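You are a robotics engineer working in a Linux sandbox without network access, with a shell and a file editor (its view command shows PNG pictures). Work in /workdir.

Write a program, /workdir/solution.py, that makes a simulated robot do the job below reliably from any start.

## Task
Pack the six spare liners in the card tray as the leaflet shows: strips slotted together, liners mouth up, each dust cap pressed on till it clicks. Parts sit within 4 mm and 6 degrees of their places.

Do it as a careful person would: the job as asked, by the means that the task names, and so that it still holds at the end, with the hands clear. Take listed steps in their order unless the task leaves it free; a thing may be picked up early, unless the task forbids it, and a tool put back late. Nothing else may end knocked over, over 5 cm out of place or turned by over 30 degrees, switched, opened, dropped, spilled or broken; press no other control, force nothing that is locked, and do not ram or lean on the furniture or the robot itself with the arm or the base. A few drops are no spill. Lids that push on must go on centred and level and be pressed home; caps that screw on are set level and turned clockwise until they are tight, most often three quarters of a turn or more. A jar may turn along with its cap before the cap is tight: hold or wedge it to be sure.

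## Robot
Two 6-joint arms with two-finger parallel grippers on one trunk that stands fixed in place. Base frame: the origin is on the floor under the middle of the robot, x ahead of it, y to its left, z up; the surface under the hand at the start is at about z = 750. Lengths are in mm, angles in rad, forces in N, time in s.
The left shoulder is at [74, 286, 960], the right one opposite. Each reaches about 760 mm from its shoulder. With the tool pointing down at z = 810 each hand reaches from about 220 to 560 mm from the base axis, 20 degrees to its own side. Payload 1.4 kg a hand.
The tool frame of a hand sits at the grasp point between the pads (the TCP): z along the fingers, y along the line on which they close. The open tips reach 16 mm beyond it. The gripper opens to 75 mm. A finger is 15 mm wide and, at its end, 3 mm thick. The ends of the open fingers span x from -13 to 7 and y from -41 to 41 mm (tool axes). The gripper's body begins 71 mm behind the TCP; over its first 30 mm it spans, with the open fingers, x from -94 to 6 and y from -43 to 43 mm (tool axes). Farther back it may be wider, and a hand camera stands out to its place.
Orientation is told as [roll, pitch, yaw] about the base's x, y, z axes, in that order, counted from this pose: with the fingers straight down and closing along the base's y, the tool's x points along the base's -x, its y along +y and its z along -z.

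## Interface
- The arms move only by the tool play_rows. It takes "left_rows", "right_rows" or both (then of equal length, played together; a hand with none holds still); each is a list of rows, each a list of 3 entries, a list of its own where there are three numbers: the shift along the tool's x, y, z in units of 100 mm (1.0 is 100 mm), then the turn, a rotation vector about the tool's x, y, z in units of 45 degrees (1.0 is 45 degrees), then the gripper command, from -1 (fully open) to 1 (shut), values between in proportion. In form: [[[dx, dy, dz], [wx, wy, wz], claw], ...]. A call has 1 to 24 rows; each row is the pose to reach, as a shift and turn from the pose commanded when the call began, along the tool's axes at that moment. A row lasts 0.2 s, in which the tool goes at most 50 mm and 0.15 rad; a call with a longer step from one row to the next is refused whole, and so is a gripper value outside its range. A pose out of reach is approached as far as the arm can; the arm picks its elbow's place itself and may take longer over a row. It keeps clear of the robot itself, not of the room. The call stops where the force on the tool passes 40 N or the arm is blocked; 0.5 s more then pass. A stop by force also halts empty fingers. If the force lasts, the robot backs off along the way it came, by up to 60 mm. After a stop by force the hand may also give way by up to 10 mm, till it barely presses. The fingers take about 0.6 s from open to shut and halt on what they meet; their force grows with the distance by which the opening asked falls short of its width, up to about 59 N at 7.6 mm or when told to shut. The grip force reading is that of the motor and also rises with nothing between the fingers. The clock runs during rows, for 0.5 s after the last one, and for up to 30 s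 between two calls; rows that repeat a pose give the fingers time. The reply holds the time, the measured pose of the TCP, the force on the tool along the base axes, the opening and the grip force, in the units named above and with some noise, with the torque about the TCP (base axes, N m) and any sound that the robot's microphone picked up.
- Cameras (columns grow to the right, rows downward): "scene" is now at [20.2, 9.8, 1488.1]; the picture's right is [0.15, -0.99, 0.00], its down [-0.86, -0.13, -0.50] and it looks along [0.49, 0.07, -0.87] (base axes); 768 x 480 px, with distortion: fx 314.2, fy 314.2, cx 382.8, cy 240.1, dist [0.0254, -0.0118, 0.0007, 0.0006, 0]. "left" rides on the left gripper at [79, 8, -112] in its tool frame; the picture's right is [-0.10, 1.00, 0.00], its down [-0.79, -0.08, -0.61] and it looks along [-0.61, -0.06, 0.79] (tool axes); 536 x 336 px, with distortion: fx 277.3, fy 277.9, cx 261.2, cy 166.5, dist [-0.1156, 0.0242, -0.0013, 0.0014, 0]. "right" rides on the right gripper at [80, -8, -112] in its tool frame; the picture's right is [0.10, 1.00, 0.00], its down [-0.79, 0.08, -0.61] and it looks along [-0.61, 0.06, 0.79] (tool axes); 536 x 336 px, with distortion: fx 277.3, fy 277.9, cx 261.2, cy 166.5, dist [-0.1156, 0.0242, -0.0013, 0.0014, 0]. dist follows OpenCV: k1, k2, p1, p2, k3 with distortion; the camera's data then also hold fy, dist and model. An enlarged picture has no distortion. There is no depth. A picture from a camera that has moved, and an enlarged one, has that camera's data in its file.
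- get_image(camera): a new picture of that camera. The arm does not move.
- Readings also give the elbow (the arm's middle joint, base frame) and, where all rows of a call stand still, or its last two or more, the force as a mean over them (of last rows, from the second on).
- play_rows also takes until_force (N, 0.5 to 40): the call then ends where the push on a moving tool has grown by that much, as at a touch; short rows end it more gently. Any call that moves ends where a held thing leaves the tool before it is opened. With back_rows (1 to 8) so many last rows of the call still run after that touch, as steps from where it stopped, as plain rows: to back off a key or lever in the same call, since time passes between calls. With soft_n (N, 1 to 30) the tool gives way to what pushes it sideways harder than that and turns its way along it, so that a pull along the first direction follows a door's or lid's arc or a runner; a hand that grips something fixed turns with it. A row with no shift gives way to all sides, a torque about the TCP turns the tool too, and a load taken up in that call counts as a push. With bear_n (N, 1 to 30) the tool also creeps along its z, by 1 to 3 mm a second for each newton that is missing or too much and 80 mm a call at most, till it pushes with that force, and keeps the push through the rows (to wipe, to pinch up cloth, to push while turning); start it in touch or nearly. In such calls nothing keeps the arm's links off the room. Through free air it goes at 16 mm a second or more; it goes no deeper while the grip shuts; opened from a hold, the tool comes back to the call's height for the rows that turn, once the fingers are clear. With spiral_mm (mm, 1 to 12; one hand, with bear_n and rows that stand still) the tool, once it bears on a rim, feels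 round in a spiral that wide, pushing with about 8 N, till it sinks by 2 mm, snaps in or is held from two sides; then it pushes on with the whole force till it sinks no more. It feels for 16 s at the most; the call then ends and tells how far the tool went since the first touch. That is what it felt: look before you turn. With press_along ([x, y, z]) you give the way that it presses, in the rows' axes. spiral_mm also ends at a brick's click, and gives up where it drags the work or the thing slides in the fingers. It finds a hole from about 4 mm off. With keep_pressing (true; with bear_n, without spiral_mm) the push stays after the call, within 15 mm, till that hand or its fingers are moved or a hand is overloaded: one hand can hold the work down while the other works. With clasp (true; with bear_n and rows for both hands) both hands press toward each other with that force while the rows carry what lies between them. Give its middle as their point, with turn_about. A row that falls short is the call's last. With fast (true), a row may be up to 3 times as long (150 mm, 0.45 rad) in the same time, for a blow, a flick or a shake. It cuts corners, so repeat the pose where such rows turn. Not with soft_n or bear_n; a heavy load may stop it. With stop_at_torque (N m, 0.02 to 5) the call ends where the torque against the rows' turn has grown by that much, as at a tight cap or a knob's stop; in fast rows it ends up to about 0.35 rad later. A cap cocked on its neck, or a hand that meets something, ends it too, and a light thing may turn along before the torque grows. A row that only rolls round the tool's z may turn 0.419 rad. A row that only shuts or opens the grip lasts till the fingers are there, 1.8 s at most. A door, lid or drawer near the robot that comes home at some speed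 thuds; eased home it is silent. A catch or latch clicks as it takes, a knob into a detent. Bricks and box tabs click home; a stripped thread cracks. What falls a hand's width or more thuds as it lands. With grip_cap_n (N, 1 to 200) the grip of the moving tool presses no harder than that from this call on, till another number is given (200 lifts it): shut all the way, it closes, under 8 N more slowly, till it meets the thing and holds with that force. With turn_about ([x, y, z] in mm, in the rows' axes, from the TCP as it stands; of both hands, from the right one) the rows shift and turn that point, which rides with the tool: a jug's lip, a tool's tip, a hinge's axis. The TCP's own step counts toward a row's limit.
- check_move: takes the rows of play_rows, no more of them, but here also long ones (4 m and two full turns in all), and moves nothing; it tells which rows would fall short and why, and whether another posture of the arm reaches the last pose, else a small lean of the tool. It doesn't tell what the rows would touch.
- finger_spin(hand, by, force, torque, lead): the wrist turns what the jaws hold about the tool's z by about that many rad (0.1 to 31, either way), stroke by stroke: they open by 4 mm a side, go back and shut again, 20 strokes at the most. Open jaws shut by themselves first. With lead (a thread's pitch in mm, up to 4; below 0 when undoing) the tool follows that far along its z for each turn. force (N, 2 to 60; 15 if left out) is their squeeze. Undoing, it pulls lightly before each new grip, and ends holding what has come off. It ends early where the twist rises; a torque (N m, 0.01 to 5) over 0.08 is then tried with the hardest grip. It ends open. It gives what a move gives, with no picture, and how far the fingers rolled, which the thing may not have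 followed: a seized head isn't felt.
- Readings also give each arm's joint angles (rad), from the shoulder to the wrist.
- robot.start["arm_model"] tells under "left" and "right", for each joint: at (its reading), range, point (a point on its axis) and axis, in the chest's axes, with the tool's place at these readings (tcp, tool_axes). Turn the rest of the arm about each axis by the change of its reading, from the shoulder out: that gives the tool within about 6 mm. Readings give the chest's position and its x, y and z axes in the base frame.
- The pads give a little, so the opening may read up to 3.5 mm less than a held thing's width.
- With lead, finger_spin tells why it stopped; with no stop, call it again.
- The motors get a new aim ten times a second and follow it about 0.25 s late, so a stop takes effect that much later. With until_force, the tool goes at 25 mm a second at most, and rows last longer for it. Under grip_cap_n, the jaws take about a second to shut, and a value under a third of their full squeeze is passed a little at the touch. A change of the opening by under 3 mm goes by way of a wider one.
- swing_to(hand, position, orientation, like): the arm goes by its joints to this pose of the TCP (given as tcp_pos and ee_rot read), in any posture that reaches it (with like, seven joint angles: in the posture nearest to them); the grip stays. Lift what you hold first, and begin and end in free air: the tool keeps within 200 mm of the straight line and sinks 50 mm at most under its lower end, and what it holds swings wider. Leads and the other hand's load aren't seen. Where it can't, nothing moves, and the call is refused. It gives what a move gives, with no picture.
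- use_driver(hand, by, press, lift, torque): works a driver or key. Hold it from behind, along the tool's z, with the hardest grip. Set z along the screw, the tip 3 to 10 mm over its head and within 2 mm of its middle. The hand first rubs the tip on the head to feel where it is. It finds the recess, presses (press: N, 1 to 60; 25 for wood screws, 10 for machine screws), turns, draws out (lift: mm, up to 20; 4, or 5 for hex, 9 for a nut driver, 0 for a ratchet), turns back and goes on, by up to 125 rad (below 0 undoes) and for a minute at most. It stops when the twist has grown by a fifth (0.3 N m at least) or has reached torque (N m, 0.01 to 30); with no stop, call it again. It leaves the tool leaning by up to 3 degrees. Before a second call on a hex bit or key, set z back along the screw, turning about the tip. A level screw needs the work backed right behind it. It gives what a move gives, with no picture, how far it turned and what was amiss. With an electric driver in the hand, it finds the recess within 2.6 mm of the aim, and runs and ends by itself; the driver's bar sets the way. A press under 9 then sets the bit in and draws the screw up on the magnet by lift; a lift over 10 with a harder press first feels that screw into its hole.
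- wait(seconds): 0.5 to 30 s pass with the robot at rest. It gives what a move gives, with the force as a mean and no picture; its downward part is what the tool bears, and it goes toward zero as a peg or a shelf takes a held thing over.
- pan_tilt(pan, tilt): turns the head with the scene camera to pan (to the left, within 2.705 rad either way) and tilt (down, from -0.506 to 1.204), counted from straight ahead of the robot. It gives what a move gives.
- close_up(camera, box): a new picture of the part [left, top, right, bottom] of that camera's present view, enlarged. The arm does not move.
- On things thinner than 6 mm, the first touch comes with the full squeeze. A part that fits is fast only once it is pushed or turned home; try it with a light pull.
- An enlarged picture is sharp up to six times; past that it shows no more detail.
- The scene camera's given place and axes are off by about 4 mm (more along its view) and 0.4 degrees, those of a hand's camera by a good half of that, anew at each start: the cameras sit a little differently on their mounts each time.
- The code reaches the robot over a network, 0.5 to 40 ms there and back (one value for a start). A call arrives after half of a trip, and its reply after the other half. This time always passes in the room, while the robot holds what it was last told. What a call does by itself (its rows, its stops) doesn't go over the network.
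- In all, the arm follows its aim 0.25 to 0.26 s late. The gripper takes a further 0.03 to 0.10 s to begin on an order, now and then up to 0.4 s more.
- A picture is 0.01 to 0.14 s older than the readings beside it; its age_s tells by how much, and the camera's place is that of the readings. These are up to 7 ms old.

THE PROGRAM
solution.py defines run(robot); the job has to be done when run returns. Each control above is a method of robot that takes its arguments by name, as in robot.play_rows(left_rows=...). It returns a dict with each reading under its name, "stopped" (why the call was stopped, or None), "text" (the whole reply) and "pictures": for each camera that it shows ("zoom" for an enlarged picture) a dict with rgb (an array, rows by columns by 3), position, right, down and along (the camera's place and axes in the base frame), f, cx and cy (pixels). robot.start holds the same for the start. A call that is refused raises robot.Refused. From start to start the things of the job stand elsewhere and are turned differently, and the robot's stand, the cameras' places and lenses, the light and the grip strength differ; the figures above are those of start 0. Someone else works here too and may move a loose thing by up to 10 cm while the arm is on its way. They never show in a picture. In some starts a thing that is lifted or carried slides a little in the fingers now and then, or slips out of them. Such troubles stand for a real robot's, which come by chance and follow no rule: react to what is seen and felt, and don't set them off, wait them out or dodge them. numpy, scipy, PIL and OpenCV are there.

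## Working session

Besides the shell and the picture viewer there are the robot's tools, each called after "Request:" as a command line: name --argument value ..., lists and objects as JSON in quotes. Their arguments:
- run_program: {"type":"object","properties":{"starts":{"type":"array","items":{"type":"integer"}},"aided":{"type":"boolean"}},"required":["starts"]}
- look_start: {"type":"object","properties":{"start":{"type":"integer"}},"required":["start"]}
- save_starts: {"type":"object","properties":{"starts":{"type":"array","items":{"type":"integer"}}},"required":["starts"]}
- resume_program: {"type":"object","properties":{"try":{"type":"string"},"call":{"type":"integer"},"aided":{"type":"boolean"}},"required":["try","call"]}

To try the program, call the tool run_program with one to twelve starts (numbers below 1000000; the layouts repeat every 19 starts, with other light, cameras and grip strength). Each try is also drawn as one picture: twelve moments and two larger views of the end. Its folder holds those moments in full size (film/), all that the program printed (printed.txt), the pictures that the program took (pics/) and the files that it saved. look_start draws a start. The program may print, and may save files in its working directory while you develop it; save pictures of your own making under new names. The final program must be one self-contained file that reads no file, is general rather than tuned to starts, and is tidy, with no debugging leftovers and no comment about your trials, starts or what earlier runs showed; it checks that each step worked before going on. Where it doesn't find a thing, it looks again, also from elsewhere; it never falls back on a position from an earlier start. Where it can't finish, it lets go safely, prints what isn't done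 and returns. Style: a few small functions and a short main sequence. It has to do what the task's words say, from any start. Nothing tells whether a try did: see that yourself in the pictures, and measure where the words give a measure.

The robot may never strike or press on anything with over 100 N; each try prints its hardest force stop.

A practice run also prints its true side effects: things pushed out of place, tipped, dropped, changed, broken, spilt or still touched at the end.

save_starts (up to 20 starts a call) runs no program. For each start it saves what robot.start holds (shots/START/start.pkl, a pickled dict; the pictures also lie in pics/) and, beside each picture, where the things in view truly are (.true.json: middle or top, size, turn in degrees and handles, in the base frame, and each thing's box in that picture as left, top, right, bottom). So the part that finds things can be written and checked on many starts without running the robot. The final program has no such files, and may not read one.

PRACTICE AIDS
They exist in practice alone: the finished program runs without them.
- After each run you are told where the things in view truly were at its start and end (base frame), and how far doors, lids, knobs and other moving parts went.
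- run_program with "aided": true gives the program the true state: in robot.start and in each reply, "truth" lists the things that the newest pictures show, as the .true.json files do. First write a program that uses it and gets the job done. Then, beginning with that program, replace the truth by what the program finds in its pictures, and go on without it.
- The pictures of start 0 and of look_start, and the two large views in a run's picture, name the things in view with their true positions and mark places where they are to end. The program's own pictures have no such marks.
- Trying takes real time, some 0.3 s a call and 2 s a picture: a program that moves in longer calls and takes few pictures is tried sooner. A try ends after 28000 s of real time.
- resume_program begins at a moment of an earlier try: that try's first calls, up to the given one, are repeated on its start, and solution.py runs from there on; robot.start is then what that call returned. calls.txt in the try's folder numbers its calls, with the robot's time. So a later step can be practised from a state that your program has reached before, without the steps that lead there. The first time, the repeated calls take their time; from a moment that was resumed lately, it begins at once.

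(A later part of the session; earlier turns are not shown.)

```bash
cd /workdir && cat src/h_handling.py
```

```text
# ---------------------------------------------------------------- picking up and letting go

def approach(cell, plan, opening, back):
    """Goes to a thing, looks at it once more and brings the fingers in. Returns the pose aimed at."""
    arm = plan.arm
    arm.opening = OPEN if opening else 0
    cell.travel(arm, arm.reach(plan.thing.pose @ plan.closing @ shift(0, 0, -back)))
    aim = cell.see(arm, plan.thing) @ plan.closing
    arm.opening = opening
    for distance, stride in ((0.7 * back, 20), (0.4 * back, 8), (7, 6), (0, 3)):
        arm.line_to(aim @ shift(0, 0, -distance), stride)
    arm.settle(aim, 2.0, 3)
    return aim


def shut_on(arm, kind, aim):
    """Shuts the fingers on a thing. Returns how far the hand was off its aim."""
    miss = nudge(as_step(inverse(aim) @ arm.pose) * [1, 0, 1, 0, 1, 0])
    arm.grip(0)
    note("gripped", arm.width, as_step(inverse(aim) @ arm.pose)[:3])
    if not HANDLING[kind].width * 0.85 - 2 < arm.width < HANDLING[kind].width + 14:
        raise Trouble(f"the fingers did not close on the {kind}")
    return miss


def pick_up(cell, plan):
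    arm, thing, way = plan.arm, plan.thing, HANDLING[plan.thing.kind]
    aim = approach(cell, plan, way.opening, way.back)
    arm.held = Thing(thing.kind, inverse(plan.holding @ shut_on(arm, thing.kind, aim)))
    cell.loose.remove(thing)
    lifted = shift(0, 0, way.lift) @ arm.pose
    for pull in (0, 1, 5, 10):
        with arm.pushing(pull * Z):
            arm.line_to(lifted, 5, touching=True)
        note("lifted", arm.width, origin(arm.pose - lifted), arm.force)
        if origin(lifted - arm.pose)[2] < 8:
            return check_hold(arm)
    cell.loose.append(thing)
    let_go(arm, way.opening, way.back)
    raise Trouble(f"the {thing.kind} does not come up")


def still_holds(arm):
    return arm.held is not None and arm.width > HANDLING[arm.held.kind].width * 0.85 - 2


def check_hold(arm):
    if not still_holds(arm):
        raise Trouble(f"the {arm.held.kind} slipped out of the fingers")


def seen_grip(arm, view):
    """The tool's pose in the frame of the liner or cap that it holds, as far as its camera can tell."""
    load = arm.load
    across = np.outer(*[inverse(arm.held.pose)[:3, 1]] * 2)
    slides = spread(1, 1, 1, 0.3, 0.3, 0) + np.kron(np.diag([9, 0]), np.eye(3) - across) + np.kron(np.diag([0, (4 * DEG) ** 2]), across)
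    slides = transfer(slides, shift(0, 0, 0.6 * PROFILES[load.kind][-1, 0]))
    fits = [widening_fit(view, load, slides, enough=0.7 if load.kind == "liner" else 0.85)]
    for offset in (-10, -6, -3, 3, 6, 10) if load.kind == "cap" else ():      # from a low angle a cap's circles are easily mixed up
        fits.append(Fit(view, Thing("cap", shift(offset * unit(view.tool[:3, 0] * [1, 1, 0])) @ load.pose), slides / 4))
    fit = max(fits, key=lambda fit: fit.support)
    note("held", view, fit, load)
    check_hold(arm)
    if fit.support > 0.7 and length(origin(fit.pose - load.pose)) > (10 if load.kind == "liner" else 3):
        arm.held.pose = inverse(view.tool) @ fit.pose
    return inverse(fit.pose) @ view.tool if fit.support > 0.55 else inverse(arm.held.pose)


def let_go(arm, opening, back):
    """Takes the strain out of the arm, opens the fingers and draws them back."""
    arm.held = None
    arm.press(0 * Z, 0)
    arm.grip(opening)
    arm.line_to(arm.pose @ shift(0, 0, -back), 9)


def lower(arm, tools):
    """Goes down through tool poses, the first of them in free air. False if what it holds is stopped on the way."""
    arm.line_to(tools[0], 8, touching=True)
    arm.settle(tools[0], 2.0)
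    for tool in tools[1:]:
        arm.line_to(tool, 4, touching=True)
        note("down", origin(arm.pose - tool), arm.force)
        if origin(arm.pose - tool)[2] > 13:
            return False
    return True


def set_down(cell, arm, place):
    """Sets what the hand holds on the bench."""
    kind, way, place = arm.held.kind, HANDLING[arm.held.kind], levelled(place, BENCH)
    cell.travel(arm, arm.reach(shift(0, 0, 40) @ place @ inverse(arm.held.pose)))
    seen_grip(arm, arm.look(arm.load.hull(12)))
    lower(arm, shift(0, 0, [12, -4]) @ place @ inverse(arm.held.pose))
    arm.press(origin(arm.held.pose), 2)
    cell.loose.append(Thing(kind, place))
    let_go(arm, way.opening, way.back)


def rest_on_bench(cell, arm, stance, grips, costs):
    """Rests what the hand holds on the bench, where it could change to one of these grips. Returns the cheapest of them."""
    now, kind, things = inverse(arm.held.pose), arm.held.kind, cell.things()
    x, y, spin = grid(np.arange(250, 600, 30), np.arange(-480, 541, 30), SPINS)
    spots, spheres = shift(x, y, BENCH) @ turn(Z, spin) @ stance, Thing(kind, np.eye(4)).spheres()
    centres = carry(spots, spheres[:, :3])
    spots = spots[(room_around(centres, spheres[:, 3], things) > 15) & (cell.inset(centres).min(1) > 50)]
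    efforts = np.array([awkwardness(arm, [spots @ grip, shift(0, 0, 45) @ spots @ grip], things, arm.width + 8, 25) for grip in [now, *grips]])
    total = efforts[0] + efforts[1:] + costs[:, None] + length(origin(spots - cell.tray.pose)) / 1000
    if total.min(initial=np.inf) == np.inf:
        raise Trouble(f"there is no room to rest the {kind}")
    better, spot = grips[total.min(1).argmin()], spots[total.min(0).argmin()]
    note("REGRIP", origin(spot), total.min(), tilt(np.array([now, better]) @ DOWN) / DEG)
    cell.travel(arm, arm.reach(shift(0, 0, 45) @ spot @ now))
    lower(arm, shift(0, 0, [10, -5]) @ spot @ now)
    return better


def regrip(cell, arm, stance, grips, costs):
    """Changes to another grip while the thing rests on the bench between loose fingers."""
    kind, better = arm.held.kind, rest_on_bench(cell, arm, stance, grips, costs)
    aim, arm.held = levelled(arm.load.pose @ inverse(stance), BENCH) @ stance @ better, None
    arm.grip(HANDLING[kind].width + 8)
    arm.line_to(aim, 5)
    arm.settle(aim, 2.0, 3)
    arm.held = Thing(kind, inverse(better @ shut_on(arm, kind, aim)))
    arm.line_to(shift(0, 0, 45) @ aim, 6)


def regrip_liner(cell, arm):
    """Lays the liner down and grips it from nearer its mouth."""
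    now = inverse(arm.held.pose)
    facing = turn(Z, heading(now[:3, 1]) - 90 * DEG)
    side, pitches = np.sign(now[2, 0]), np.array([40, 47, 55]) * DEG
    stance = shift(0, 0, PROFILES["liner"][:, 1].max()) @ turn(Y, -side * 90 * DEG) @ shift(0, 0, -LINER_HEIGHT / 2) @ inverse(facing)
    regrip(cell, arm, stance, facing @ round_grips(78, 0, side * pitches, 4, 0).closing, 6 * pitches)


def drag_tray(cell, plan):
    arm, way = plan.arm, HANDLING["tray"]
    note("PLAN", plan)
    if not arm:
        return
    shut_on(arm, "tray", approach(cell, plan, way.opening, way.back))
    grip = inverse(cell.tray.pose) @ arm.pose
    try:
        for stride in (7, 3):
            arm.line_to(plan.place @ grip, stride, touching=True)
    finally:
        cell.tray.pose = levelled(arm.pose @ inverse(grip), BENCH)
    let_go(arm, way.release, way.back)
    cell.see_tray(arm)


def slide_cap(cell, plan):
    arm, move, back = plan.arm, origin(plan.place - plan.thing.pose), HANDLING["cap"].back
    end = shift(move + 10 * unit(move)) @ approach(cell, plan, 0, back)
    arm.line_to(end, 5, touching=True)
    note("slid", origin(arm.pose - end), arm.force)
    plan.thing.pose = plan.place
    arm.line_to(shift(-6 * unit(move)) @ end @ shift(0, 0, -back), 7)
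    cell.survey()


# ---------------------------------------------------------------- the liners and their caps

def put_liner(cell, arm, seat):
    """Lowers a liner a little clear of the strips' edges, and then along their faces past the tray's rim."""
    outward = np.sign(origin(seat).round()) * [1, 1, 0]
    way = shift(np.outer([2, 2, -2, -2, 0, 0], outward) + np.outer([74, 57, 56, 36, 10, -4], Z)) @ seat
    cell.travel(arm, arm.reach(cell.tray.pose @ shift(0, 0, HANDLING["liner"].drop) @ seat @ inverse(arm.held.pose)))
    for trust, offset in ((0.2, 0), (1, 0), (0.8, 6), (0.8, -6)):
        if not cell.track_tray():
            raise Trouble("the tray is not where it was")
        seen = seen_grip(arm, arm.look(arm.load.hull(12)))
        grip = shift(offset * unit(seen[:3, 0] * [1, 1, 0])) @ between(inverse(arm.held.pose), seen, trust)
        if lower(arm, cell.tray.pose @ way @ grip):
            return
        arm.line_to(cell.tray.pose @ shift(0, 0, HANDLING["liner"].drop) @ seat @ grip, 6, touching=True)
    raise Trouble("the liner does not go down into its cell")


def see_lip(cell, arm, seat):
    """Holds the cap a little beyond its liner, so that the hand's camera sees both. Returns the cap's place and the grip."""
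    place = cell.tray.pose @ seat
    tool = place @ inverse(arm.held.pose)
    beyond = unit(origin(place - tool @ arm.mount) * [1, 1, 0])
    cell.travel(arm, arm.reach(shift(14 * beyond + 44 * Z) @ tool))
    view = arm.look(np.vstack([arm.load.hull(6), Thing("cap", place).hull(12)]))
    liner = Thing("liner", place @ inverse(CAPPED))
    fit = widening_fit(view, liner, arm.doubt(view, liner.pose) + spread(4, 4, 1.5, 0.5, 0.5, 0), [arm.load], lip_outline)
    note("lip", view, fit, liner, [arm.load])
    if fit.support < 0.65 or fit.count < 25:
        raise Trouble("a liner's lip is not in sight")
    return shift(carry(fit.pose, LINER_HEIGHT * Z) - carry(liner.pose, LINER_HEIGHT * Z)) @ place, seen_grip(arm, view)


def cap_at(grip, offset, height, slant):
    """The tool's pose in the frame of a cap's place, when the cap is off along the tool's x, above the lip and slanted."""
    ahead = unit(grip[:3, 0] * [1, 1, 0])
    return shift(offset * ahead + (CAP_DEPTH + height) * Z) @ turn(np.cross(Z, ahead), slant * DEG) @ grip


def hook_cap(arm, place, grip):
    """Dips one side of the cap's rim outside the lip. Returns the place, lowered by as much as the arm lags."""
    arm.line_to(place @ cap_at(grip, 4, 12, 10), 8)
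    arm.settle(place @ cap_at(grip, 4, 7, 10), 1.3)
    hooked, lag = place @ cap_at(grip, 4, -1.5, 10), 0.0
    for _ in range(3):
        arm.line_to(shift(0, 0, -lag) @ hooked, 2, touching=True)
        note("hook", origin(inverse(place) @ arm.pose @ inverse(grip)), origin(inverse(place) @ hooked @ inverse(grip)))
        if origin(arm.pose - hooked)[2] < 1:
            break
        lag += min(origin(arm.pose - hooked)[2], 2.5)
    return shift(0, 0, -lag) @ place


def put_cap(cell, arm, seat):
    """Draws one side of the cap's rim against the lip, which centres it, then levels the cap and presses till it clicks."""
    arm.clicked = False
    for aside in (0, 0, 1.5, -1.5):
        place, grip = see_lip(cell, arm, seat)
        grip = grip @ shift(0, aside, 0)
        aim = hook_cap(arm, place, grip)
        for stage, stride in (((-4, -3, 10), 1), ((0, -4, 0), 4), ((0, -CAP_DEPTH, 0), 2)):
            arm.line_to(aim @ cap_at(grip, *stage), stride, touching=True)
            note("stage", stage, origin(inverse(place) @ arm.pose @ inverse(grip)), arm.clicked)
        for force in (5, 10):
            if arm.clicked or origin(arm.pose @ inverse(grip) - place)[2] < 6:
                arm.press(origin(inverse(grip)), force)
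                note("press", force, origin(inverse(place) @ arm.pose @ inverse(grip)), arm.clicked)
            if arm.clicked:
                return
        arm.line_to(place @ cap_at(grip, 0, 22, 0), 6, touching=True)
    raise Trouble("a cap does not click on")


def reseat_liner(cell, seat, offset):
    """Lifts a capped liner a little and sets it down nearer the middle of its cell."""
    plan, way = plan_reseat(cell, Thing("cap", cell.tray.pose @ shift(offset) @ seat)), HANDLING["liner"]
    note("PLAN", plan)
    if not plan.arm:
        raise Trouble("no hand gets at a liner that stands off its place")
    arm, aim = plan.arm, approach(cell, plan, way.release, way.back)
    arm.held = Thing("liner", inverse(plan.holding @ shut_on(arm, "liner", aim)))
    move = -cell.tray.pose[:3, :3] @ offset
    goal, down = origin(arm.load.pose) + move, shift(move) @ arm.pose
    try:
        for _ in range(4):
            for height in (8, 3, -3):
                arm.line_to(shift(0, 0, height) @ down, 3, touching=True)
                note("at", height, origin(arm.load.pose) - goal, arm.force, arm.width)
            miss = (origin(arm.load.pose) - goal) * [1, 1, 0]
            note("reseat", cell.tray.pose[:3, :3].T @ miss * np.where(origin(seat) < 0, -1, 1))
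            if length(miss) < 1.5 or not still_holds(arm):
                break
            down = shift(-0.7 * miss) @ down
    finally:
        let_go(arm, way.release, way.back)
```

```bash
cd /workdir && cat src/g_cell.py
```

```text
# ---------------------------------------------------------------- the workplace

def note(*a, **k):
    pass


# Where the parts belong, in the tray's frame and in the leaflet's order.
CELLS = [shift(x * CELL, y * CELL / 2, CARD) for x in (-1, 0, 1) for y in (-1, 1)]
CAPPED = shift(0, 0, LINER_HEIGHT - CAP_DEPTH)
SEATS = {"long strip": [shift(0, 0, CARD)],
         "short strip": [shift(x * CELL / 2, 0, CARD) @ turn(Z, 90 * DEG) for x in (1, -1)],
         "liner": CELLS,
         "cap": [at @ CAPPED for at in CELLS]}
BOTH_WAYS = turn(Z, np.array([0, np.pi]))
WORK_AREA = np.array([(200, 680, 0), (280, 680, 125), (820, 680, 125), (190, -560, 0), (800, -450, 0)]) + BENCH * Z


class Cell:
    """The robot and what it knows of the things on the bench."""

    def __init__(self, robot):
        self.robot = robot
        self.arms = [Arm(robot, "left"), Arm(robot, "right")]
        self.head = self.bench = self.tray = self.tray_home = self.holder = self.rack = None
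        self.fixed = [Thing("trunk", shift(0, 0, BENCH)), Thing("clutter", shift(800, -560, BENCH))]
        self.loose, self.packed = [], []       # packed things have their pose in the tray's frame

    @property
    def contents(self):
        return [Thing(thing.kind, self.tray.pose @ thing.pose) for thing in self.packed]

    @property
    def held(self):
        return [arm.held for arm in self.arms if arm.held]

    def things(self, but=None):
        return [thing for thing in self.fixed + self.loose + [self.tray] + self.contents if not (but and thing.is_like(but, 10))]

    def parts(self, kind):
        """The part of this kind that a hand holds, or else the loose ones."""
        return [thing for thing in self.held if thing.kind == kind] or [thing for thing in self.loose if thing.kind == kind]

    def free_seats(self, kind):
        return [seat for seat in SEATS[kind] if not any(np.allclose(thing.pose, seat) for thing in self.packed)]

    def next_seat(self, kind):
        """The free seat that is farthest from the arm on the side of these parts."""
        return max(self.free_seats(kind), key=lambda seat: length(origin(self.tray.pose @ seat) - self.arms[kind != "liner"].base))

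    def inset(self, points):
        """How far points are from the bench's edge."""
        return -(points[..., :2] @ self.bench[:, :2].T + self.bench[:, 2]).max(-1)

    # ---- moving about

    def park(self, arm):
        if np.abs(arm.joints - arm.parked).max() > 0.15:
            arm.follow(plan_route(arm, arm.parked, self.things()))

    def travel(self, arm, joints):
        """Parks the other arm and takes this one to a posture, the last stretch after a fresh reading."""
        self.park(self.arms[arm is self.arms[0]])
        route = np.vstack([arm.joints, plan_route(arm, joints, self.things())])
        route = np.vstack([np.linspace(a, b, 30) for a, b in zip(route, route[1:])])
        remaining = row_count(arm.frames(route[::-1])[-1], 1.0)[::-1]
        if remaining[0] > 120:
            arm.follow(route[remaining > 40])
            route = route[remaining <= 40]
        arm.follow(route, 20)

    # ---- looking with the head

    def head_view(self, picture):
        """A view from the head, blind where the arms are."""
        view = View(picture, self.head.pose)
        for arm in self.arms:
            centres, radii = arm_spheres(arm, arm.joints, arm.width)
            for pixel, size in zip(view.project(centres), (radii + 7) * view.focal[0] / length(centres - view.eye)):
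                cv2.circle(view.blind, tuple(pixel.astype(int).tolist()), int(size), 1, -1)
        return view

    def enlarge(self, box):
        return self.robot.close_up(camera="scene", box=[float(edge) for edge in box])["pictures"]["zoom"]

    def head_look(self, points):
        return self.head_view(self.enlarge(self.head.box_around(points)))

    def overview(self):
        """The whole bench, joined from six enlarged pictures."""
        full = np.array(self.head.rgb.shape[1::-1])
        pixels = np.clip(self.head.project(WORK_AREA), 1, full - 1)
        size = full * (np.ptp(pixels, axis=0) / full / [3, 2]).max() * 1.06
        low, high = np.minimum(pixels.min(0), full - size - 1), np.maximum(pixels.max(0) - size, 0)
        corners = np.stack(grid(np.linspace(low[0], high[0], 3), (low[1], high[1])), -1)
        return mosaic([self.enlarge(np.r_[corner, corner + size]) for corner in corners])

    def first_survey(self):
        """Swings the arms aside and finds everything."""
        for arm in self.arms:
            arm.follow([np.r_[arm.joints[0], arm.parked[1:]], arm.parked])
        self.robot.pan_tilt(pan=0.12, tilt=0.95)
        picture = self.robot.get_image(camera="scene")["pictures"]["scene"]
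        self.head = View(picture, camera_pose(picture))
        overview = self.overview()
        rough = find_fixture(self.head_view(overview), "tray")
        height = Fit(self.head_look(rough.hull(20)), rough, spread(8, 8, 10, 0.3, 0.3, 2)).pose[2, 3]
        self.head = View(picture, shift(0, 0, BENCH - height) @ self.head.pose)
        view = self.head_view(overview)
        self.tray, self.holder, self.rack, leaflet = (find_fixture(view, kind) for kind in ("tray", "holder", "rack", "leaflet"))
        self.fixed += [self.holder, self.rack, leaflet]
        self.bench, self.tray_home = find_bench(view), self.tray.pose
        self.take_stock(view)

    def survey(self):
        """Parks the arms and finds the loose things anew."""
        for arm in self.arms:
            self.park(arm)
        view = self.head_view(self.overview())
        self.find_tray(view)
        self.take_stock(view)

    def find_tray(self, view):
        if not self.track_tray(view):
            found = nearest_turn(find_fixture(view, "tray").pose, self.tray.pose)
            self.tray.pose, self.tray_home = found, found @ inverse(self.tray.pose) @ self.tray_home

    def track_tray(self, view=None):
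        """Follows a small shift of the tray; False if the head doesn't see it there."""
        view = view or self.head_look(self.tray.hull(30))
        others = self.things(but=self.tray) + [arm.load for arm in self.arms if arm.held]
        fit = widening_fit(view, self.tray, spread(5, 5, 0.3, 0.15, 0.15, 2.5), others)
        note("headtray", view, fit, self.tray, others)
        if fit.support < 0.6 or fit.count < 50:
            return False
        self.tray.pose = levelled(fit.pose, BENCH)
        return True

    def take_stock(self, view):
        """Finds the loose parts, and keeps in mind those that are now hidden."""
        before, self.loose = [thing for thing in self.loose if thing.kind in PROFILES], []
        for kind, slot in HOLDER_SLOTS:
            fit = Fit(view, Thing(kind, self.holder.pose @ slot), spread(20, 1, 1, 3, 0.2, 0.5), self.things())
            if fit.support > 0.62 and self.missing(kind) > 0:
                self.loose.append(Thing(kind, self.holder.pose @ slot @ shift(carry(inverse(self.holder.pose), origin(fit.pose)) * X)))
        self.add_parts(view)
        hidden = view.covered(self.things(), 8)
        for thing in before:
            if self.missing(thing.kind) > 0 and self.is_new(thing) and sample(hidden, view.project(thing.hull(0).mean(0))):
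                self.loose.append(thing)
        note("stock", view, self)

    def add_parts(self, view):
        """Takes note of the liners and caps that a view shows and that were not known."""
        for liner in find_upright_liners(view, self.things()):
            lip = view.project(carry(liner.pose, LINER_HEIGHT * Z))
            raised = view.on_plane(lip, BENCH + PLATE + LINER_HEIGHT) - LINER_HEIGHT * Z
            if length(carry(self.rack.pose, RINGS + PLATE * Z) - raised).min() < 20:
                liner.pose = shift(raised)
            if length(origin(self.tray.pose @ np.array(CELLS)) - raised).min() > 35 and self.is_new(liner):
                self.loose.append(liner)
            self.packed += [Thing("liner", seat) for seat in self.free_seats("liner") if length(origin(self.tray.pose @ seat) - raised) < 12]
        self.loose += filter(self.is_new, find_caps(view, self.things()))
        self.loose += find_fallen_liners(view, self.things(), self.missing("liner"))

    def is_new(self, thing):
        return not any(thing.is_like(other, 30) for other in self.loose)

    def missing(self, kind):
        return len(SEATS[kind]) - sum(thing.kind == kind for thing in self.loose + self.packed + self.held)

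    def cap_offsets(self):
        """How far each capped liner stands off the middle of its cell, along the tray's axes."""
        for arm in self.arms:
            self.park(arm)
        view = self.head_look(np.vstack([thing.hull(12) for thing in [self.tray] + self.contents]))
        tray = widening_fit(view, self.tray, spread(3, 3, 1.5, 0.03, 0.03, 1.5), self.things(but=self.tray))
        caps = [Fit(view, Thing("cap", tray.pose @ seat), spread(2.5, 2.5, 0, 0, 0, 0)) for seat in SEATS["cap"]]
        note("final", view, tray, caps, self)
        if min(fit.support for fit in [tray] + caps) < 0.45:
            raise Trouble("the head does not see the tray with its six caps")
        return origin(inverse(tray.pose) @ [fit.pose for fit in caps] - SEATS["cap"]) * [1, 1, 0]

    # ---- looking with the hands

    def calibrate(self, arm):
        """Learns the errors of an arm's readings from views of the tray."""
        for joints in viewpoints(arm, carry(self.tray.pose, 40 * Z), self.things(), 7):
            self.travel(arm, joints)
            view = arm.look()
            fit = widening_fit(view, self.tray, 2 * arm.doubt(view, self.tray.pose), self.things(but=self.tray))
            note("cal", view, fit, self.tray)
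            if fit.support > 0.8 and fit.count > 100:
                arm.learn(view, fit, self.tray.pose)
        if len(arm.sightings) < 4:
            raise Trouble(f"the {arm.side} hand's camera did not find the tray")

    def see_tray(self, arm):
        """The tray's pose as this hand now sees it."""
        view, others = arm.look(), self.things(but=self.tray) + ([arm.load] if arm.held else [])
        fit = widening_fit(view, self.tray, 2 * arm.doubt(view, self.tray.pose) + spread(3, 3, 1, 0.2, 0.2, 1.5), others)
        note("tray", view, fit, self.tray, others)
        if fit.support < 0.65 or fit.count < 40:
            raise Trouble("the tray is not where it was")
        self.tray.pose = levelled(fit.pose, BENCH)
        return fit.pose

    def see(self, arm, thing):
        """A thing's pose as this hand now sees it."""
        if thing is self.tray:
            return self.see_tray(arm)
        view = arm.look(None if thing.kind in STRIP_LENGTH else thing.hull(25))
        play = spread(5, 5, 1, 0.5, 0.1, 0.5) if tilt(thing.pose) < 10 * DEG else spread(2, 2, 2, 2, 0.5, 0)
        covariance, others = arm.doubt(view, thing.pose) + play, self.things(but=thing)
        fit = Fit(view.yellowness(), thing, covariance, others, cap_silhouette) if thing.kind == "cap" else Fit(view, thing, covariance, others)
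        note("see", view, fit, thing, self.things(but=thing))
        if fit.support < 0.5 or fit.count < 20:
            self.loose = [other for other in self.loose if other is not thing]
            raise Trouble(f"a {thing.kind} is not where it was")
        return fit.pose

    def search(self, kind):
        """Looks for a part with the head, and then with the hands where the large things hide the bench from it."""
        self.survey()
        for thing, arm in itertools.product((self.tray, self.holder, self.rack), self.arms):
            behind = self.head.on_plane(self.head.project(origin(thing.pose) + 130 * Z), BENCH)
            for joints in viewpoints(arm, behind, self.things(), 2):
                if self.parts(kind):
                    return
                self.travel(arm, joints)
                self.add_parts(arm.look())
                note("search", [self.missing(k) for k in SEATS])
        if not self.parts(kind):
            raise Trouble(f"no further {kind} is in sight")

    def study(self, arm, liner):
        """Settles how a fallen liner lies, from several views of the hand."""
        middle, views = liner.hull(0).mean(0), []
        for joints in viewpoints(arm, middle, self.things(), 3):
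            self.travel(arm, joints)
            views.append(arm.look(liner.hull(50)))
        if views:
            pose, score = fit_fallen_liner(views, self.things(but=liner), middle)
            note("study", views, pose, score)
            if score < 0.6:
                self.loose.remove(liner)
                raise Trouble("a fallen liner is not where it was")
            liner.pose = pose


def nearest_turn(pose, like):
    """The pose or its half turn, whichever is nearer to another."""
    return pose @ BOTH_WAYS[int(pose[:3, 0] @ like[:3, 0] < 0)]


# ---------------------------------------------------------------- choosing what to carry where

REGRIP = 2.0       # the cost of setting a thing down on the way
POOR_GRIP = 3.5    # the cost at which a strip is gripped anew


def arms_for(cell, thing):
    return [arm for arm in cell.arms if arm.held is thing] or cell.arms


def direct_carry(cell, thing, place, others):
    return cheapest(plan_carry(arm, thing, others, place @ turn(Z, SPINS)) for arm in arms_for(cell, thing))


def free_spots(cell, others, count):
    """Places on the bench that are well apart and have the most room around them."""
    spots = np.stack(grid(np.arange(270, 580, 20), np.arange(-330, 540, 20), [BENCH]), -1)
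    room = np.min([thing.distance(spots + 10 * Z) for thing in others], 0)
    order = np.argsort(length(spots[:, :2] - [370, 100]) / 8 - np.minimum(room, 110))
    spots, chosen = spots[order[(room[order] > 50) & (cell.inset(spots[order]) > 60)]], []
    while len(spots) and len(chosen) < count:
        chosen.append(spots[0])
        spots = spots[length(spots - spots[0]) > 85]
    return chosen


def slides_freely(cell, thing, goal):
    """Whether a thing can slide to a pose without coming close, or closer, to any other or to the bench's edge."""
    spheres = Thing(thing.kind, np.eye(4)).spheres()
    way = carry(between(thing.pose, goal, np.linspace(0, 1, 9)), spheres[:, :3])
    others = cell.fixed + cell.loose if thing is cell.tray else cell.things(but=thing)
    rooms = np.array([room_around(way, spheres[:, 3], [other]) for other in others] + [cell.inset(way).min(1) - 20])
    return (rooms >= np.minimum(rooms[:, :1] - 0.5, 12)).all()


def tray_goal(cell):
    """Where the tray is to be filled: where it is, or, if that is far from where it stood, back near there."""
    step = as_step(inverse(cell.tray_home) @ cell.tray.pose)
    excess = max(length(step[:3]) / 28, abs(step[5]) / (16 * DEG))
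    return between(cell.tray_home, cell.tray.pose, 0.3 / excess) if excess > 1 else cell.tray.pose


def filled_tray(cell):
    """The tray and its liners as they will stand when the caps' turn comes."""
    return [Thing("tray", tray_goal(cell))] + [Thing("liner", tray_goal(cell) @ seat) for seat in CELLS]


def staged_carry(cell, thing, place, later=()):
    """The cheapest way to stand a thing on the bench where it can be gripped better, also once the later things are there.

    A carry without a place only picks up a fallen liner, which then needs another grip.
    """
    others, stops = cell.things(but=thing), []
    for spot in free_spots(cell, [*others, *later], 8):
        onward = direct_carry(cell, Thing(thing.kind, shift(spot)), place, [*others, *later]).cost
        stops += [(pose, REGRIP + onward) for pose in shift(spot + 5 * Z) @ turn(Z, SPINS) if onward < np.inf]
    poses, costs = (np.array([stop[i] for stop in stops]) for i in (0, 1))
    plans = [plan_carry(arm, thing, others, poses, costs) for arm in arms_for(cell, thing)]
    for arm in arms_for(cell, thing):
        if thing.kind == "liner" and (thing is arm.held or tilt(thing.pose) > 10 * DEG):
            plans += [Carry(3 * REGRIP + cost + (grip[2, 0] > 0), arm, thing, grip, grip) for grip, _, cost in zip(*usable_grips(arm, thing, others))]
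    return cheapest(plans)


def strip_carry(cell, strip, place):
    """The cheapest way to take a strip to a place, if need be with a second grip on the way."""
    plans, others = [], cell.things(but=strip)
    for arm, stance in itertools.product(arms_for(cell, strip), place @ BOTH_WAYS):
        grips = usable_grips(arm, strip, others)
        costs = grips.cost + np.minimum(seating_costs(arm, stance, grips.holding, others), POOR_GRIP)
        plans += [Carry(cost, arm, strip, closing, holding, stance) for closing, holding, cost in zip(*grips[:2], costs)]
    return cheapest(plans)


def choose_carry(cell, things, place):
    """The carry that best brings one of the things toward a place. Far liners go first, while the hand has room to lean."""
    def urgency(plan):
        return plan.cost - (origin(plan.thing.pose)[0] / 200 if plan.thing and plan.thing.kind == "liner" else 0)

    if things[0].kind in STRIP_LENGTH:
        return cheapest(strip_carry(cell, strip, place) for strip in things)
    best = min((direct_carry(cell, thing, place, cell.things(but=thing)) for thing in things), key=urgency)
    for thing in sorted(things, key=lambda thing: origin(thing.pose)[0]) if best.cost > REGRIP + 1 else []:
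        staged = staged_carry(cell, thing, place)
        if staged.cost < np.inf:
            return cheapest([best, staged])
    return best


def pick_cost(cell, thing, others):
    return min(usable_grips(arm, thing, others).cost.min(initial=np.inf) for arm in cell.arms)


def plan_reseat(cell, cap):
    """The cheapest grip on the shoulder of a packed liner, which the hand finds by its cap."""
    others, way = [thing for thing in cell.things() if length(origin(thing.pose - cap.pose)[:2]) > 10], HANDLING["liner"]
    spin, pitch = grid(SPINS, np.arange(-50, 1, 5) * DEG)
    grips = round_grips(91, spin, pitch, 13, pitch ** 2)
    stages = [cap.pose @ inverse(CAPPED) @ grips.holding @ shift(0, 0, -back) for back in (0, 25, way.back)]
    return cheapest(Carry(cost, arm, cap, inverse(CAPPED) @ grip, grip) for arm in cell.arms
                    for grip, cost in zip(grips.holding, grips.cost + awkwardness(arm, stages, others, way.release, 10)))


def plan_slide(cell, cap):
    """The cheapest way to sweep a cap, with the flat of the shut fingers, to where it is easy to grip."""
    slope, lean, face = grid(np.arange(0, 61, 10) * DEG, np.arange(-65, 66, 5) * DEG, (-90 * DEG, 90 * DEG))
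    turned = turn(Y, slope) @ turn(X, lean) @ turn(Z, face) @ DOWN
    beyond = np.minimum((6 * np.abs(turned[:, 2, 0]) - 10) / turned[:, 2, 2], 11)
    touches = shift(-CAP_RADIUS - 3 - 3 * slope, 0, 13) @ turned @ shift(0, 0, beyond - 15)
    others, back, plans = cell.things(but=cap), shift(0, 0, -HANDLING["cap"].back), []
    for bearing, distance in itertools.product(SPINS, (40, 75, 110)):
        ahead = carry(turn(Z, bearing), X)
        goal = shift(distance * ahead) @ cap.pose
        onward = pick_cost(cell, Thing("cap", goal), others) if slides_freely(cell, cap, goal) else np.inf
        for arm in cell.arms if onward < np.inf else []:
            way = shift(np.outer([-10, distance / 2, distance], ahead) + origin(cap.pose))[:, None] @ turn(Z, bearing) @ touches
            cost = onward + distance / 300 + slope ** 2 + lean ** 2 / 2 + awkwardness(arm, [*way, way[0] @ back, way[2] @ back], others, 0, 18)
            plans.append(Carry(cost.min(), arm, cap, inverse(cap.pose) @ way[0, cost.argmin()], None, goal))
    return cheapest(plans)


def plan_drag(cell, goal):
    """The cheapest way to slide the tray to a pose."""
    plans, way = [], HANDLING["tray"]
    for arm in cell.arms:
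        grips = usable_grips(arm, cell.tray, cell.things(but=cell.tray))
        for grip, cost in zip(grips.closing[:60], grips.cost):
            stages = np.vstack([between(cell.tray.pose, goal, np.linspace(0.2, 1, 5)) @ grip, [goal @ grip @ shift(0, 0, -way.back)]])
            cost += awkwardness(arm, stages[:, None], cell.fixed + cell.loose, way.release, 20)[0]
            plans.append(Carry(cost, arm, cell.tray, grip, grip, goal))
    return cheapest(plans)


def drag_away_from(cell, cap, enough):
    """A drag of the tray that gives enough room to grip a cap, if it needs more."""
    goals = [shift(carry(turn(Z, bearing), distance * X)) @ cell.tray.pose for distance in (40, 70) for bearing in SPINS[::2]]
    for goal in [cell.tray.pose] + goals:
        if slides_freely(cell, cell.tray, goal) and pick_cost(cell, cap, cell.fixed + [Thing("tray", goal)]) < enough:
            return NO_CARRY if goal is cell.tray.pose else plan_drag(cell, goal)
    return NO_CARRY


def drag_for_strips(cell):
    """A drag of the tray to where the strips are much easier to put in, if there is one."""
    x, y, yaw = grid(np.arange(-120, 41, 20), np.arange(-140, 61, 20), np.arange(-60, 61, 12) * DEG)
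    goals = shift(x, y, 0) @ cell.tray.pose @ turn(Z, yaw)
    effort = np.hypot(x, y) / 200 + np.abs(yaw) / 2
    arm = cell.arms[int(cell.holder.pose[1, 3] < 0)]
    jobs = [(seat @ BOTH_WAYS[:, None], strip_grips(Thing(kind, seat), STRIP_SLANTS[:1])) for kind in STRIP_LENGTH for seat in cell.free_seats(kind)]
    reach = np.zeros(len(goals))
    for seats, grips in jobs:
        tools = goals[:, None, None] @ seats @ grips.holding[1::2]
        joints = arm.joints_for(np.array([tools, shift(0, 0, HANDLING["long strip"].drop) @ tools]), 0.06)
        reach += (strain(arm, joints).max(0) + grips.cost[1::2]).min((1, 2))
    least = effort + 1.5 * (effort > 0) + 1.5 * reach
    best = NO_CARRY
    for i in itertools.islice((i for i in np.argsort(least) if slides_freely(cell, cell.tray, goals[i])), 60):
        if least[i] > best.cost - 0.2:
            break
        others = cell.fixed + [thing for thing in cell.loose if thing.kind != "long strip"] + [Thing("tray", goals[i])]
        cost = least[i] - reach[i] + sum((grips.cost + seating_costs(arm, goals[i] @ seats, grips.holding, others)).min() for seats, grips in jobs)
        if cost < best.cost:
            plan = plan_drag(cell, goals[i]) if effort[i] else Carry(0)
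            best = cheapest([best, plan._replace(cost=cost + plan.cost / 2)])
    return best
```

```bash
cd /workdir && cat src/e_arm.py; cat harness.py | head -150
```

```text
# ---------------------------------------------------------------- an arm

OPEN = 75.0
FRICTION = np.array([0.2, 0.7, 0.45, 0.35, 0.35, 0.38]) * DEG     # how far each joint trails its command
STIFFNESS = np.array([80, 80, 80, 10, 10, 10]) * 1e3             # N mm per rad
# What sets the true hand apart from its reading: the base's shift, the joints' offsets,
# their sag under weight and the camera's shift and turn on its mount.
USUAL_ERRORS = np.r_[np.zeros(9), np.full(6, 0.3 * DEG), np.zeros(6)]
ERROR_SIGMAS = np.r_[7, 7, 3, np.full(6, 1.8 * DEG), np.full(6, 0.3 * DEG), np.full(3, 2.0), np.full(3, 0.25 * DEG)]
MODEL_NOISE = spread(0.7, 0.7, 0.7, 0.2, 0.2, 0.2)
# The corners of what a hand's camera sees of its own hand.
FINGER = np.vstack([np.transpose(grid(*spans)) for spans in
                    (((-9, 9), (-2, 6), 18), ((-37, 9), (-2, 11), -15), ((-90, 9), (-2, 34), -71))])
PALM = np.transpose(grid((-95, 9), (-48, 48), (-62, -110)))


def hand_spheres(opening):
    """The fingers, gripper and camera as spheres (x, y, z, radius) in the tool's frame."""
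    spheres = [(x, y, -84, 19) for x in (-78, -44, -10) for y in (-28, 0, 28)]
    spheres += [(-44, 0, z, 33) for z in (-112, -140, -166)] + [(10, 0, -126, 22), (45, 0, -126, 22), (84, 0, -124, 24)]
    for z in (14, 6, -3, -14, -26, -40, -56):
        radius = np.interp(z, (-63, -15, 15), (12.5, 3.5, 1.5))
        back = np.interp(z, (-58, -38, 15), (-94, -55, -6))
        for x in np.linspace(back + radius, 6 - radius, int((6 - back) / (2 * radius + 6)) + 1):
            spheres += [(x, side * (opening / 2 + radius), z, radius) for side in (-1, 1)]
    return np.array(spheres)


def row_count(poses, stride):
    """How many rows lie between the first of these poses and each of them, at a stride in mm."""
    steps = inverse(poses[:-1]) @ poses[1:]
    turned = Rotation.from_matrix(steps[:, :3, :3]).magnitude()
    return np.r_[0, np.cumsum(np.maximum(length(origin(steps)), 330 * turned) / stride + 1e-9)]


class Arm:
    """Moves one arm along joint paths, making up for friction and for the error of its readings."""

    def __init__(self, robot, side):
        self.robot, self.side = robot, side
        outward = 1 if side == "left" else -1
        self.base = np.array([60, 300 * outward, 960.0])
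        self.parked = np.array([1.45 * outward, -0.25, -0.1, 1.2, 0, 0])
        self.aside = np.array([0.3 * outward, 0.1, -0.1, 1.1, 0, 0])
        self.read(robot.start)
        self.lead, self.burden = np.zeros((2, 6))     # command minus reading: against friction, and against the load's weight
        self.push = np.zeros(3)                       # a force that the tool is to exert as it moves
        self.opening, self.held, self.clicked, self.shunned = OPEN, None, False, []
        picture = robot.start["pictures"][side]
        self.mount = inverse(joint_frames(self.base, self.joints)[-1]) @ camera_pose(picture)
        self.mount[:3, 3] = 79.5, 7.8 * outward, -112
        self.lens = View(picture, np.eye(4))
        self.errors, self.error_covariance, self.sightings = USUAL_ERRORS, np.diag(ERROR_SIGMAS ** 2), []

    def read(self, reply):
        value = lambda name: reply[f"{self.side}_{name}"]
        roll, pitch, yaw = value("ee_rot")
        self.joints = solve_joints(self.base, shift(value("tcp_pos")) @ turn(Z, yaw) @ turn(Y, pitch) @ turn(X, roll) @ DOWN)
        self.width, self.force = value("gripper_width"), np.array(value("force"))

    # ---- where the hand truly is

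    def joint_errors(self, joints, errors):
        frames = joint_frames(self.base, np.nan_to_num(joints))
        weights = [(2, origin(frames[2])), (3, origin(frames[3])), (6, carry(frames[6], (-30, 0, -110)))]
        levers = [sum(at - origin(frames[i]) for last, at in weights if i < last) for i in range(6)]
        torques = [(np.cross(Z, levers[i]) * (frames[i][..., :3, :3] @ JOINT_AXES[i])).sum(-1) / 100 for i in range(6)]
        return errors[..., 3:9] + errors[..., 9:15] * np.stack(torques, -1)

    def frames(self, joints, errors=None):
        errors = self.errors if errors is None else errors
        return joint_frames(self.base + errors[..., :3], joints + self.joint_errors(joints, errors))

    def camera(self, joints, errors):
        return self.frames(joints, errors)[-1] @ self.mount @ nudge(errors[..., 15:])

    @property
    def pose(self):
        return self.frames(self.joints)[-1]

    @property
    def load(self):
        """What it holds, where it now is."""
        return Thing(self.held.kind, self.pose @ self.held.pose)

    def joints_for(self, poses, margin=0.0):
        """The readings at which the tool truly has these poses; NaN where it can't."""
        true = solve_joints(self.base + self.errors[:3], poses)
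        joints = true - self.joint_errors(true - self.errors[3:9], self.errors)
        inside = ((joints > JOINT_LOW + margin) & (joints < JOINT_HIGH - margin)).all(-1)
        return np.where(inside[..., None], joints, np.nan)

    def camera_slopes(self, joints, frame):
        """How the errors shift and turn a frame that rides with the camera."""
        cameras = self.camera(joints, self.errors + np.vstack([0 * ERROR_SIGMAS, np.diag(ERROR_SIGMAS) * 1e-3]))
        return as_step(inverse(frame) @ cameras[1:] @ inverse(cameras[0]) @ frame).T / (ERROR_SIGMAS * 1e-3)

    def doubt(self, view, frame):
        """The covariance with which a frame may seem displaced in a view of this hand's camera."""
        slopes = self.camera_slopes(view.joints, frame)
        return slopes @ self.error_covariance @ slopes.T + transfer(MODEL_NOISE, inverse(frame) @ view.pose)

    def learn(self, view, fit, true_pose):
        """Fits the errors anew, with one more sighting of a thing whose pose is known."""
        noise = np.linalg.inv(fit.information + np.eye(6) * 1e-4) + transfer(MODEL_NOISE, inverse(fit.pose) @ view.pose)
        self.sightings.append((view.joints, inverse(view.pose) @ fit.pose, true_pose, np.linalg.inv(noise)))
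        for _ in range(4):
            information = np.diag(ERROR_SIGMAS ** -2.0)
            pull = information @ (USUAL_ERRORS - self.errors)
            for joints, seen, true, weight in self.sightings:
                seeming = self.camera(joints, self.errors) @ seen
                slopes, miss = self.camera_slopes(joints, seeming), as_step(inverse(seeming) @ true)
                information, pull = information + slopes.T @ weight @ slopes, pull + slopes.T @ weight @ miss
            self.error_covariance = np.linalg.inv(information)
            self.errors = self.errors + self.error_covariance @ pull

    def look(self, points=None):
        """A view from the hand's camera, enlarged around the points if there are any."""
        seen = None if points is None else carry(inverse(self.camera(self.joints, self.errors)), points)
        picture = self.robot.close_up(camera=self.side, box=self.lens.box_around(seen))["pictures"]["zoom"]
        view = View(picture, self.camera(self.joints, self.errors))
        view.joints, view.tool = self.joints, self.pose
        finger = FINGER + Y * self.width / 2
        for corners in (finger, finger * [1, -1, 1], PALM):
            cv2.fillConvexPoly(view.blind, cv2.convexHull(view.project(carry(view.tool, corners)).astype(np.int32)), 1)
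        return view

    # ---- moving

    def play(self, commands):
        """Plays rows that end at these commanded joint angles."""
        first = np.array([self.joints + self.lead, commands[0]])
        commands = np.vstack([np.linspace(*first, int(row_count(joint_frames(self.base, first)[-1], 44)[-1]) + 2)[1:-1], commands])
        for part in np.array_split(commands, (len(commands) + 23) // 24):
            self.send(part)

    def send(self, commands):
        joints = np.vstack([self.joints + self.lead, commands])
        weight = LINER_WEIGHT if self.held and self.held.kind == "liner" else 0
        burdens = (self.push + weight * Z) @ self.slopes(0 * Z, joints) / STIFFNESS
        burdens[0] = self.burden
        poses = joint_frames(self.base, joints + burdens)[-1]
        steps = as_step(inverse(poses[0]) @ poses[1:])
        rows = [[(step[:3] / 100).tolist(), (step[3:] / (45 * DEG)).tolist(), 1 - 2 * self.opening / OPEN] for step in steps]
        reply = self.robot.play_rows(**{f"{self.side}_rows": rows})
        self.read(reply)
        self.clicked |= any(sound in reply["text"].partition("heard:")[2] for sound in ("snap", "click"))
        self.lead, self.burden = commands[-1] - self.joints, burdens[-1]
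        if reply["stopped"] or "out of reach" in reply["text"]:
            self.lead, self.burden = np.zeros((2, 6))
            raise Trouble(f"the {self.side} arm {reply['stopped'] or 'fell short of its aim'}")

    def drive(self, stops, touching):
        """Plays a row for each of these joint angles, with the command as far ahead as friction holds the joint back."""
        leads = [np.clip(self.lead, -FRICTION, FRICTION)]
        for move in np.diff(np.vstack([self.joints, stops]), axis=0):
            leads.append(np.clip(leads[-1] + 1.5 * move, -FRICTION, FRICTION))
        for commands in np.array_split(stops + leads[1:], (len(stops) + 23) // 24):
            self.play(commands)
        if not touching:
            self.lead = np.where(np.abs(leads[-1]) < FRICTION, np.clip(self.lead, -FRICTION, FRICTION), leads[-1])

    def follow(self, path, stride=36.0, touching=False):
        """Goes through joint angles, easing in and out."""
        path = np.vstack([self.joints, path])
        path = np.vstack([np.linspace(a, b, 2 + int(np.abs(b - a).max() / 0.02)) for a, b in zip(path, path[1:])])
        along = row_count(joint_frames(self.base, path)[-1], stride)
        ramp = np.arange(1, int(along[-1] + min(along[-1], 2)) + 3)
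        pace = np.cumsum(np.minimum(np.minimum(ramp, ramp[::-1]), 3))
        self.drive(np.stack([np.interp(pace / pace[-1] * along[-1], along, column) for column in path.T], -1), touching)

    def reach(self, poses):
        joints = self.joints_for(poses)
        if np.isnan(joints).any():
            raise Trouble(f"a pose is out of the {self.side} arm's reach")
        return joints

    def line_to(self, pose, stride=20.0, touching=False):
        self.follow(self.reach(between(self.pose, pose, np.linspace(0.25, 1, 4))), stride, touching)

    def settle(self, pose, tolerance=1.5, tries=5):
        """Corrects what friction left over, in free air."""
        for _ in range(tries):
            miss = as_step(inverse(pose) @ self.pose)
            if length(miss[:3]) < tolerance and length(miss[3:]) < tolerance / 120:
                return
            self.follow([0.3 * self.joints + 0.7 * self.reach(pose)])

    def slopes(self, point, joints=None):
        """How a point that rides with the tool moves with each joint."""
        frames = joint_frames(self.base, self.joints if joints is None else joints)
        return np.stack([np.cross(frame[..., :3, :3] @ axis, carry(frames[-1], point) - origin(frame))
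                         for frame, axis in zip(frames, JOINT_AXES)], -1)

    def rub(self, point, pivot, stroke, sink):
        """Rubs a point of what it holds to and fro with the light joints, while the shoulder leans on it by sink mm."""
        slopes = self.slopes(point)
        task = np.vstack([slopes, 0.25 * self.slopes(pivot), np.diag([30, 900, 900, 30, 30, 20])])
        move = np.linalg.lstsq(task, np.r_[stroke, np.zeros(9)], rcond=None)[0]
        lead = np.array([0, FRICTION[1] - sink / slopes[2, 1], 0.5 * FRICTION[2], 0, 0, 0])
        rows = np.arange(1, 25)[:, None]
        easing, shares = np.minimum(rows / 3, 1), np.interp(rows, (1, 6, 16, 23, 24), (0, 1, -1, 0.3, 0))
        self.play(self.joints + self.lead + easing * (lead - self.lead) + shares * move)

    def press(self, point, force):
        """Bends the soft joints by just so much that a point riding with the tool presses down with this force."""
        lead = self.slopes(point).T @ (-force * Z) / STIFFNESS
        self.play(self.joints + np.linspace(self.lead, lead + np.clip(lead, -FRICTION, FRICTION), 6)[1:])

    @contextlib.contextmanager
    def pushing(self, force):
        self.push = force
        try:
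            yield
        finally:
            self.push = np.zeros(3)

    def grip(self, opening):
        self.opening = float(opening)
        self.play(np.tile(self.joints + self.lead, (4, 1)))
"""dev helpers used inside runs"""
import sys,os,pickle,time,traceback; sys.path.insert(0,'/workdir')
import prog; from prog import *
from dev import draw
np.set_printoptions(precision=1,suppress=True,linewidth=190)
def log(*a):
    with open('log.txt','a') as f: print(*a,file=f)
def st(p):
    s=as_step(p); return np.r_[s[:3],s[3:]/DEG].round(2).tolist()
KIND={'brown card tray':'tray','long card strip':'long strip','short card strip':'short strip','spare glass liner':'liner','yellow dust cap':'cap'}
def truth_things(T):
    return [Thing(KIND[t['name']],shift(t['centre'][0],t['centre'][1],t['foot_top_z'][0])@turn(Z,t['yaw']*DEG)) for t in T if t['name'] in KIND]
N=[0]; G=dict(calls=0,time=0,truth=[],cell=None,robot=None)
def keep(name,view,things=(),others=(),**k):
    N[0]+=1; os.makedirs('k',exist_ok=True); f=f'k/{N[0]:03d}_{name}'
    im=view.rgb[...,::-1].copy(); im[cv2.morphologyEx(view.blind,cv2.MORPH_GRADIENT,np.ones((2,2),np.uint8))>0]=(255,255,0)
    for t in things: draw(im,view,t,others=[o for o in others if o is not t])
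    cv2.imwrite(f+'.jpg',im,[1,90])
    pickle.dump(dict(pic=dict(png=cv2.imencode('.png',view.rgb)[1],f=view.focal[0],cx=view.centre[0],cy=view.centre[1]),pose=view.pose,blind=np.packbits(view.blind),tool=getattr(view,'tool',None),joints=getattr(view,'joints',None),things=things,others=others,truth=G['truth'],**k),open(f+'.pkl','wb'))
    return f
def fmt(x):
    if isinstance(x,np.ndarray): return str((x.round(1)+0.).tolist()).replace(',','')
    if isinstance(x,(float,np.floating)): return f'{x:.2f}'
    return str(x)
MID={'tray':27,'long strip':33,'short strip':33,'liner':62.5,'cap':7.5}
def versus(kind,pose):
    T=[t for t in G['truth'] if KIND.get(t['name'])==kind]
    if not T: return ''
    p=carry(pose,MID[kind]*Z); t=min(T,key=lambda t:length(t['centre']-p)); return f"err{fmt(p-t['centre'])} tilt {tilt(pose)/DEG:.0f}/{t['tilt']}"
def note(tag,*a):
    if tag=='stock':
        v,c=a; n=keep(tag,v,[t for t in c.things() if t.kind in OUTLINES]); log(f'  [{n[2:]}] missing',[c.missing(k) for k in SEATS])
    elif tag=='study':
        for v in a[0]: n=keep(tag,v,[Thing('liner',a[1])])
        log(f'  [{n[2:]}]',fmt(a[2]),versus('liner',a[1]))
    elif tag=='final':
        v,t,C,c=a; n=keep(tag,v,[Thing('tray',t.pose)]+[Thing('cap',f.pose) for f in C],cell_things=c.things(but=c.tray)); S=np.where(origin(np.array(CELLS))<0,-1,1)
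        show=lambda O:' '.join('(%4.1f %4.1f)'%tuple(o[:2]) for o in O*S)
        log(f'FINAL [{n[2:5]}] seen',show(origin(inverse(t.pose)@[f.pose for f in C]-SEATS['cap'])),fmt(t.support),fmt(min(f.support for f in C)))
        T=truth_things(G['truth'])
        if T:
            P=nearest_turn([x for x in T if x.kind=='tray'][0].pose,t.pose); L=carry(inverse(P),np.array([origin(x.pose) for x in T if x.kind=='cap']))
            log('FINAL       true',show(np.array([L[length(L-origin(q)).argmin()]-origin(q) for q in SEATS['cap']])))
    elif tag in('up','fixture'): pass
    elif tag=='PLAN':
        p=a[0]; p=p._replace(place=np.eye(4)) if p.place is None else p; log('PLAN',f"#{G['calls']} t{G['time']:.0f}",*((p.arm.side,p.thing.kind,fmt(p.cost),fmt(origin(p.thing.pose).round()),f'tilt{tilt(p.thing.pose)/DEG:.0f}','->',fmt(origin(p.place).round()),'pitch',fmt(np.arccos(-.9999*np.array([(p.thing.pose@p.closing)[2,2],(p.place@(p.closing if p.holding is None else p.holding))[2,2]]))/DEG)) if p.arm else ()))
    elif tag=='DONE': log('DONE',a[1],versus(a[1],a[0].contents[-1].pose)); save_state(a[0])
    elif tag=='SETBACK': log('SETBACK',f"#{G['calls']} t{G['time']:.0f}",a[0],'@',' '.join(f.name for f in traceback.extract_tb(a[0].__traceback__)[2:]))
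    elif a and isinstance(a[0],View):
        v,f,t=a[:3]; o=a[3] if len(a)>3 else ()
        n=keep(tag.replace(' ','_'),v,[Thing(t.kind,f.pose)],o,prior=t.pose)
        log(f'  [{n[2:]}]',fmt(np.array(st(inverse(t.pose)@f.pose))),f'{f.support:.2f} {f.count}',versus(t.kind,f.pose))
    else: log(tag,*map(fmt,a))
prog.note=note
def save_state(cell):
    robot=cell.robot; os.makedirs('s',exist_ok=True)
    for o in [cell]+cell.arms: o.robot=None
    pickle.dump((cell,N[0]),open(f"s/{G['calls']}.pkl",'wb'))
    for o in [cell]+cell.arms: o.robot=robot
    log('STATE',G['calls'],G['time'])
def load_state(f,robot):
    cell,N[0]=pickle.load(open(f,'rb')); G['calls']=int(os.path.basename(f)[:-4])
    for o in [cell]+cell.arms: o.robot=robot
    for a in cell.arms: a.shunned=getattr(a,'shunned',[])
    return cell
class Spy:
    """Counts calls and keeps the newest truth and any unusual reply text."""
    def __init__(s,robot): s.r=robot; s.start=robot.start; s.Refused=robot.Refused
    def __getattr__(s,name):
        def call(**k):
            G['calls']+=1; r=getattr(s.r,name)(**k); G['time']=r.get('time',G['time'])
            if r.get('truth') and r.get('pictures'): G['truth']=r['truth']
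            if name=='play_rows':
                side='left' if 'left_rows' in k else 'right'
                with open('plays.pkl','ab') as f: pickle.dump(dict(n=G['calls'],side=side,t=r['time'],p=r[side+'_tcp_pos'],F=r[side+'_force'],w=r[side+'_gripper_width'],stopped=r['stopped'],text=extra(r)),f)
                if extra(r): log('   !',G['calls'],extra(r))
            return r
        return call
def extra(r):
    return ' | '.join(l for l in r['text'].split('\n') if l and not any(l.startswith(k) for k in ('stops so far','time:','left_','right_','chest ','head pan','left joints','right joints')))[:300]
def whole(robot):
    try: prog.run(Spy(robot))
    except Exception: log(traceback.format_exc())
    log('END',G['calls'],G['time'],round(time.process_time()))
```

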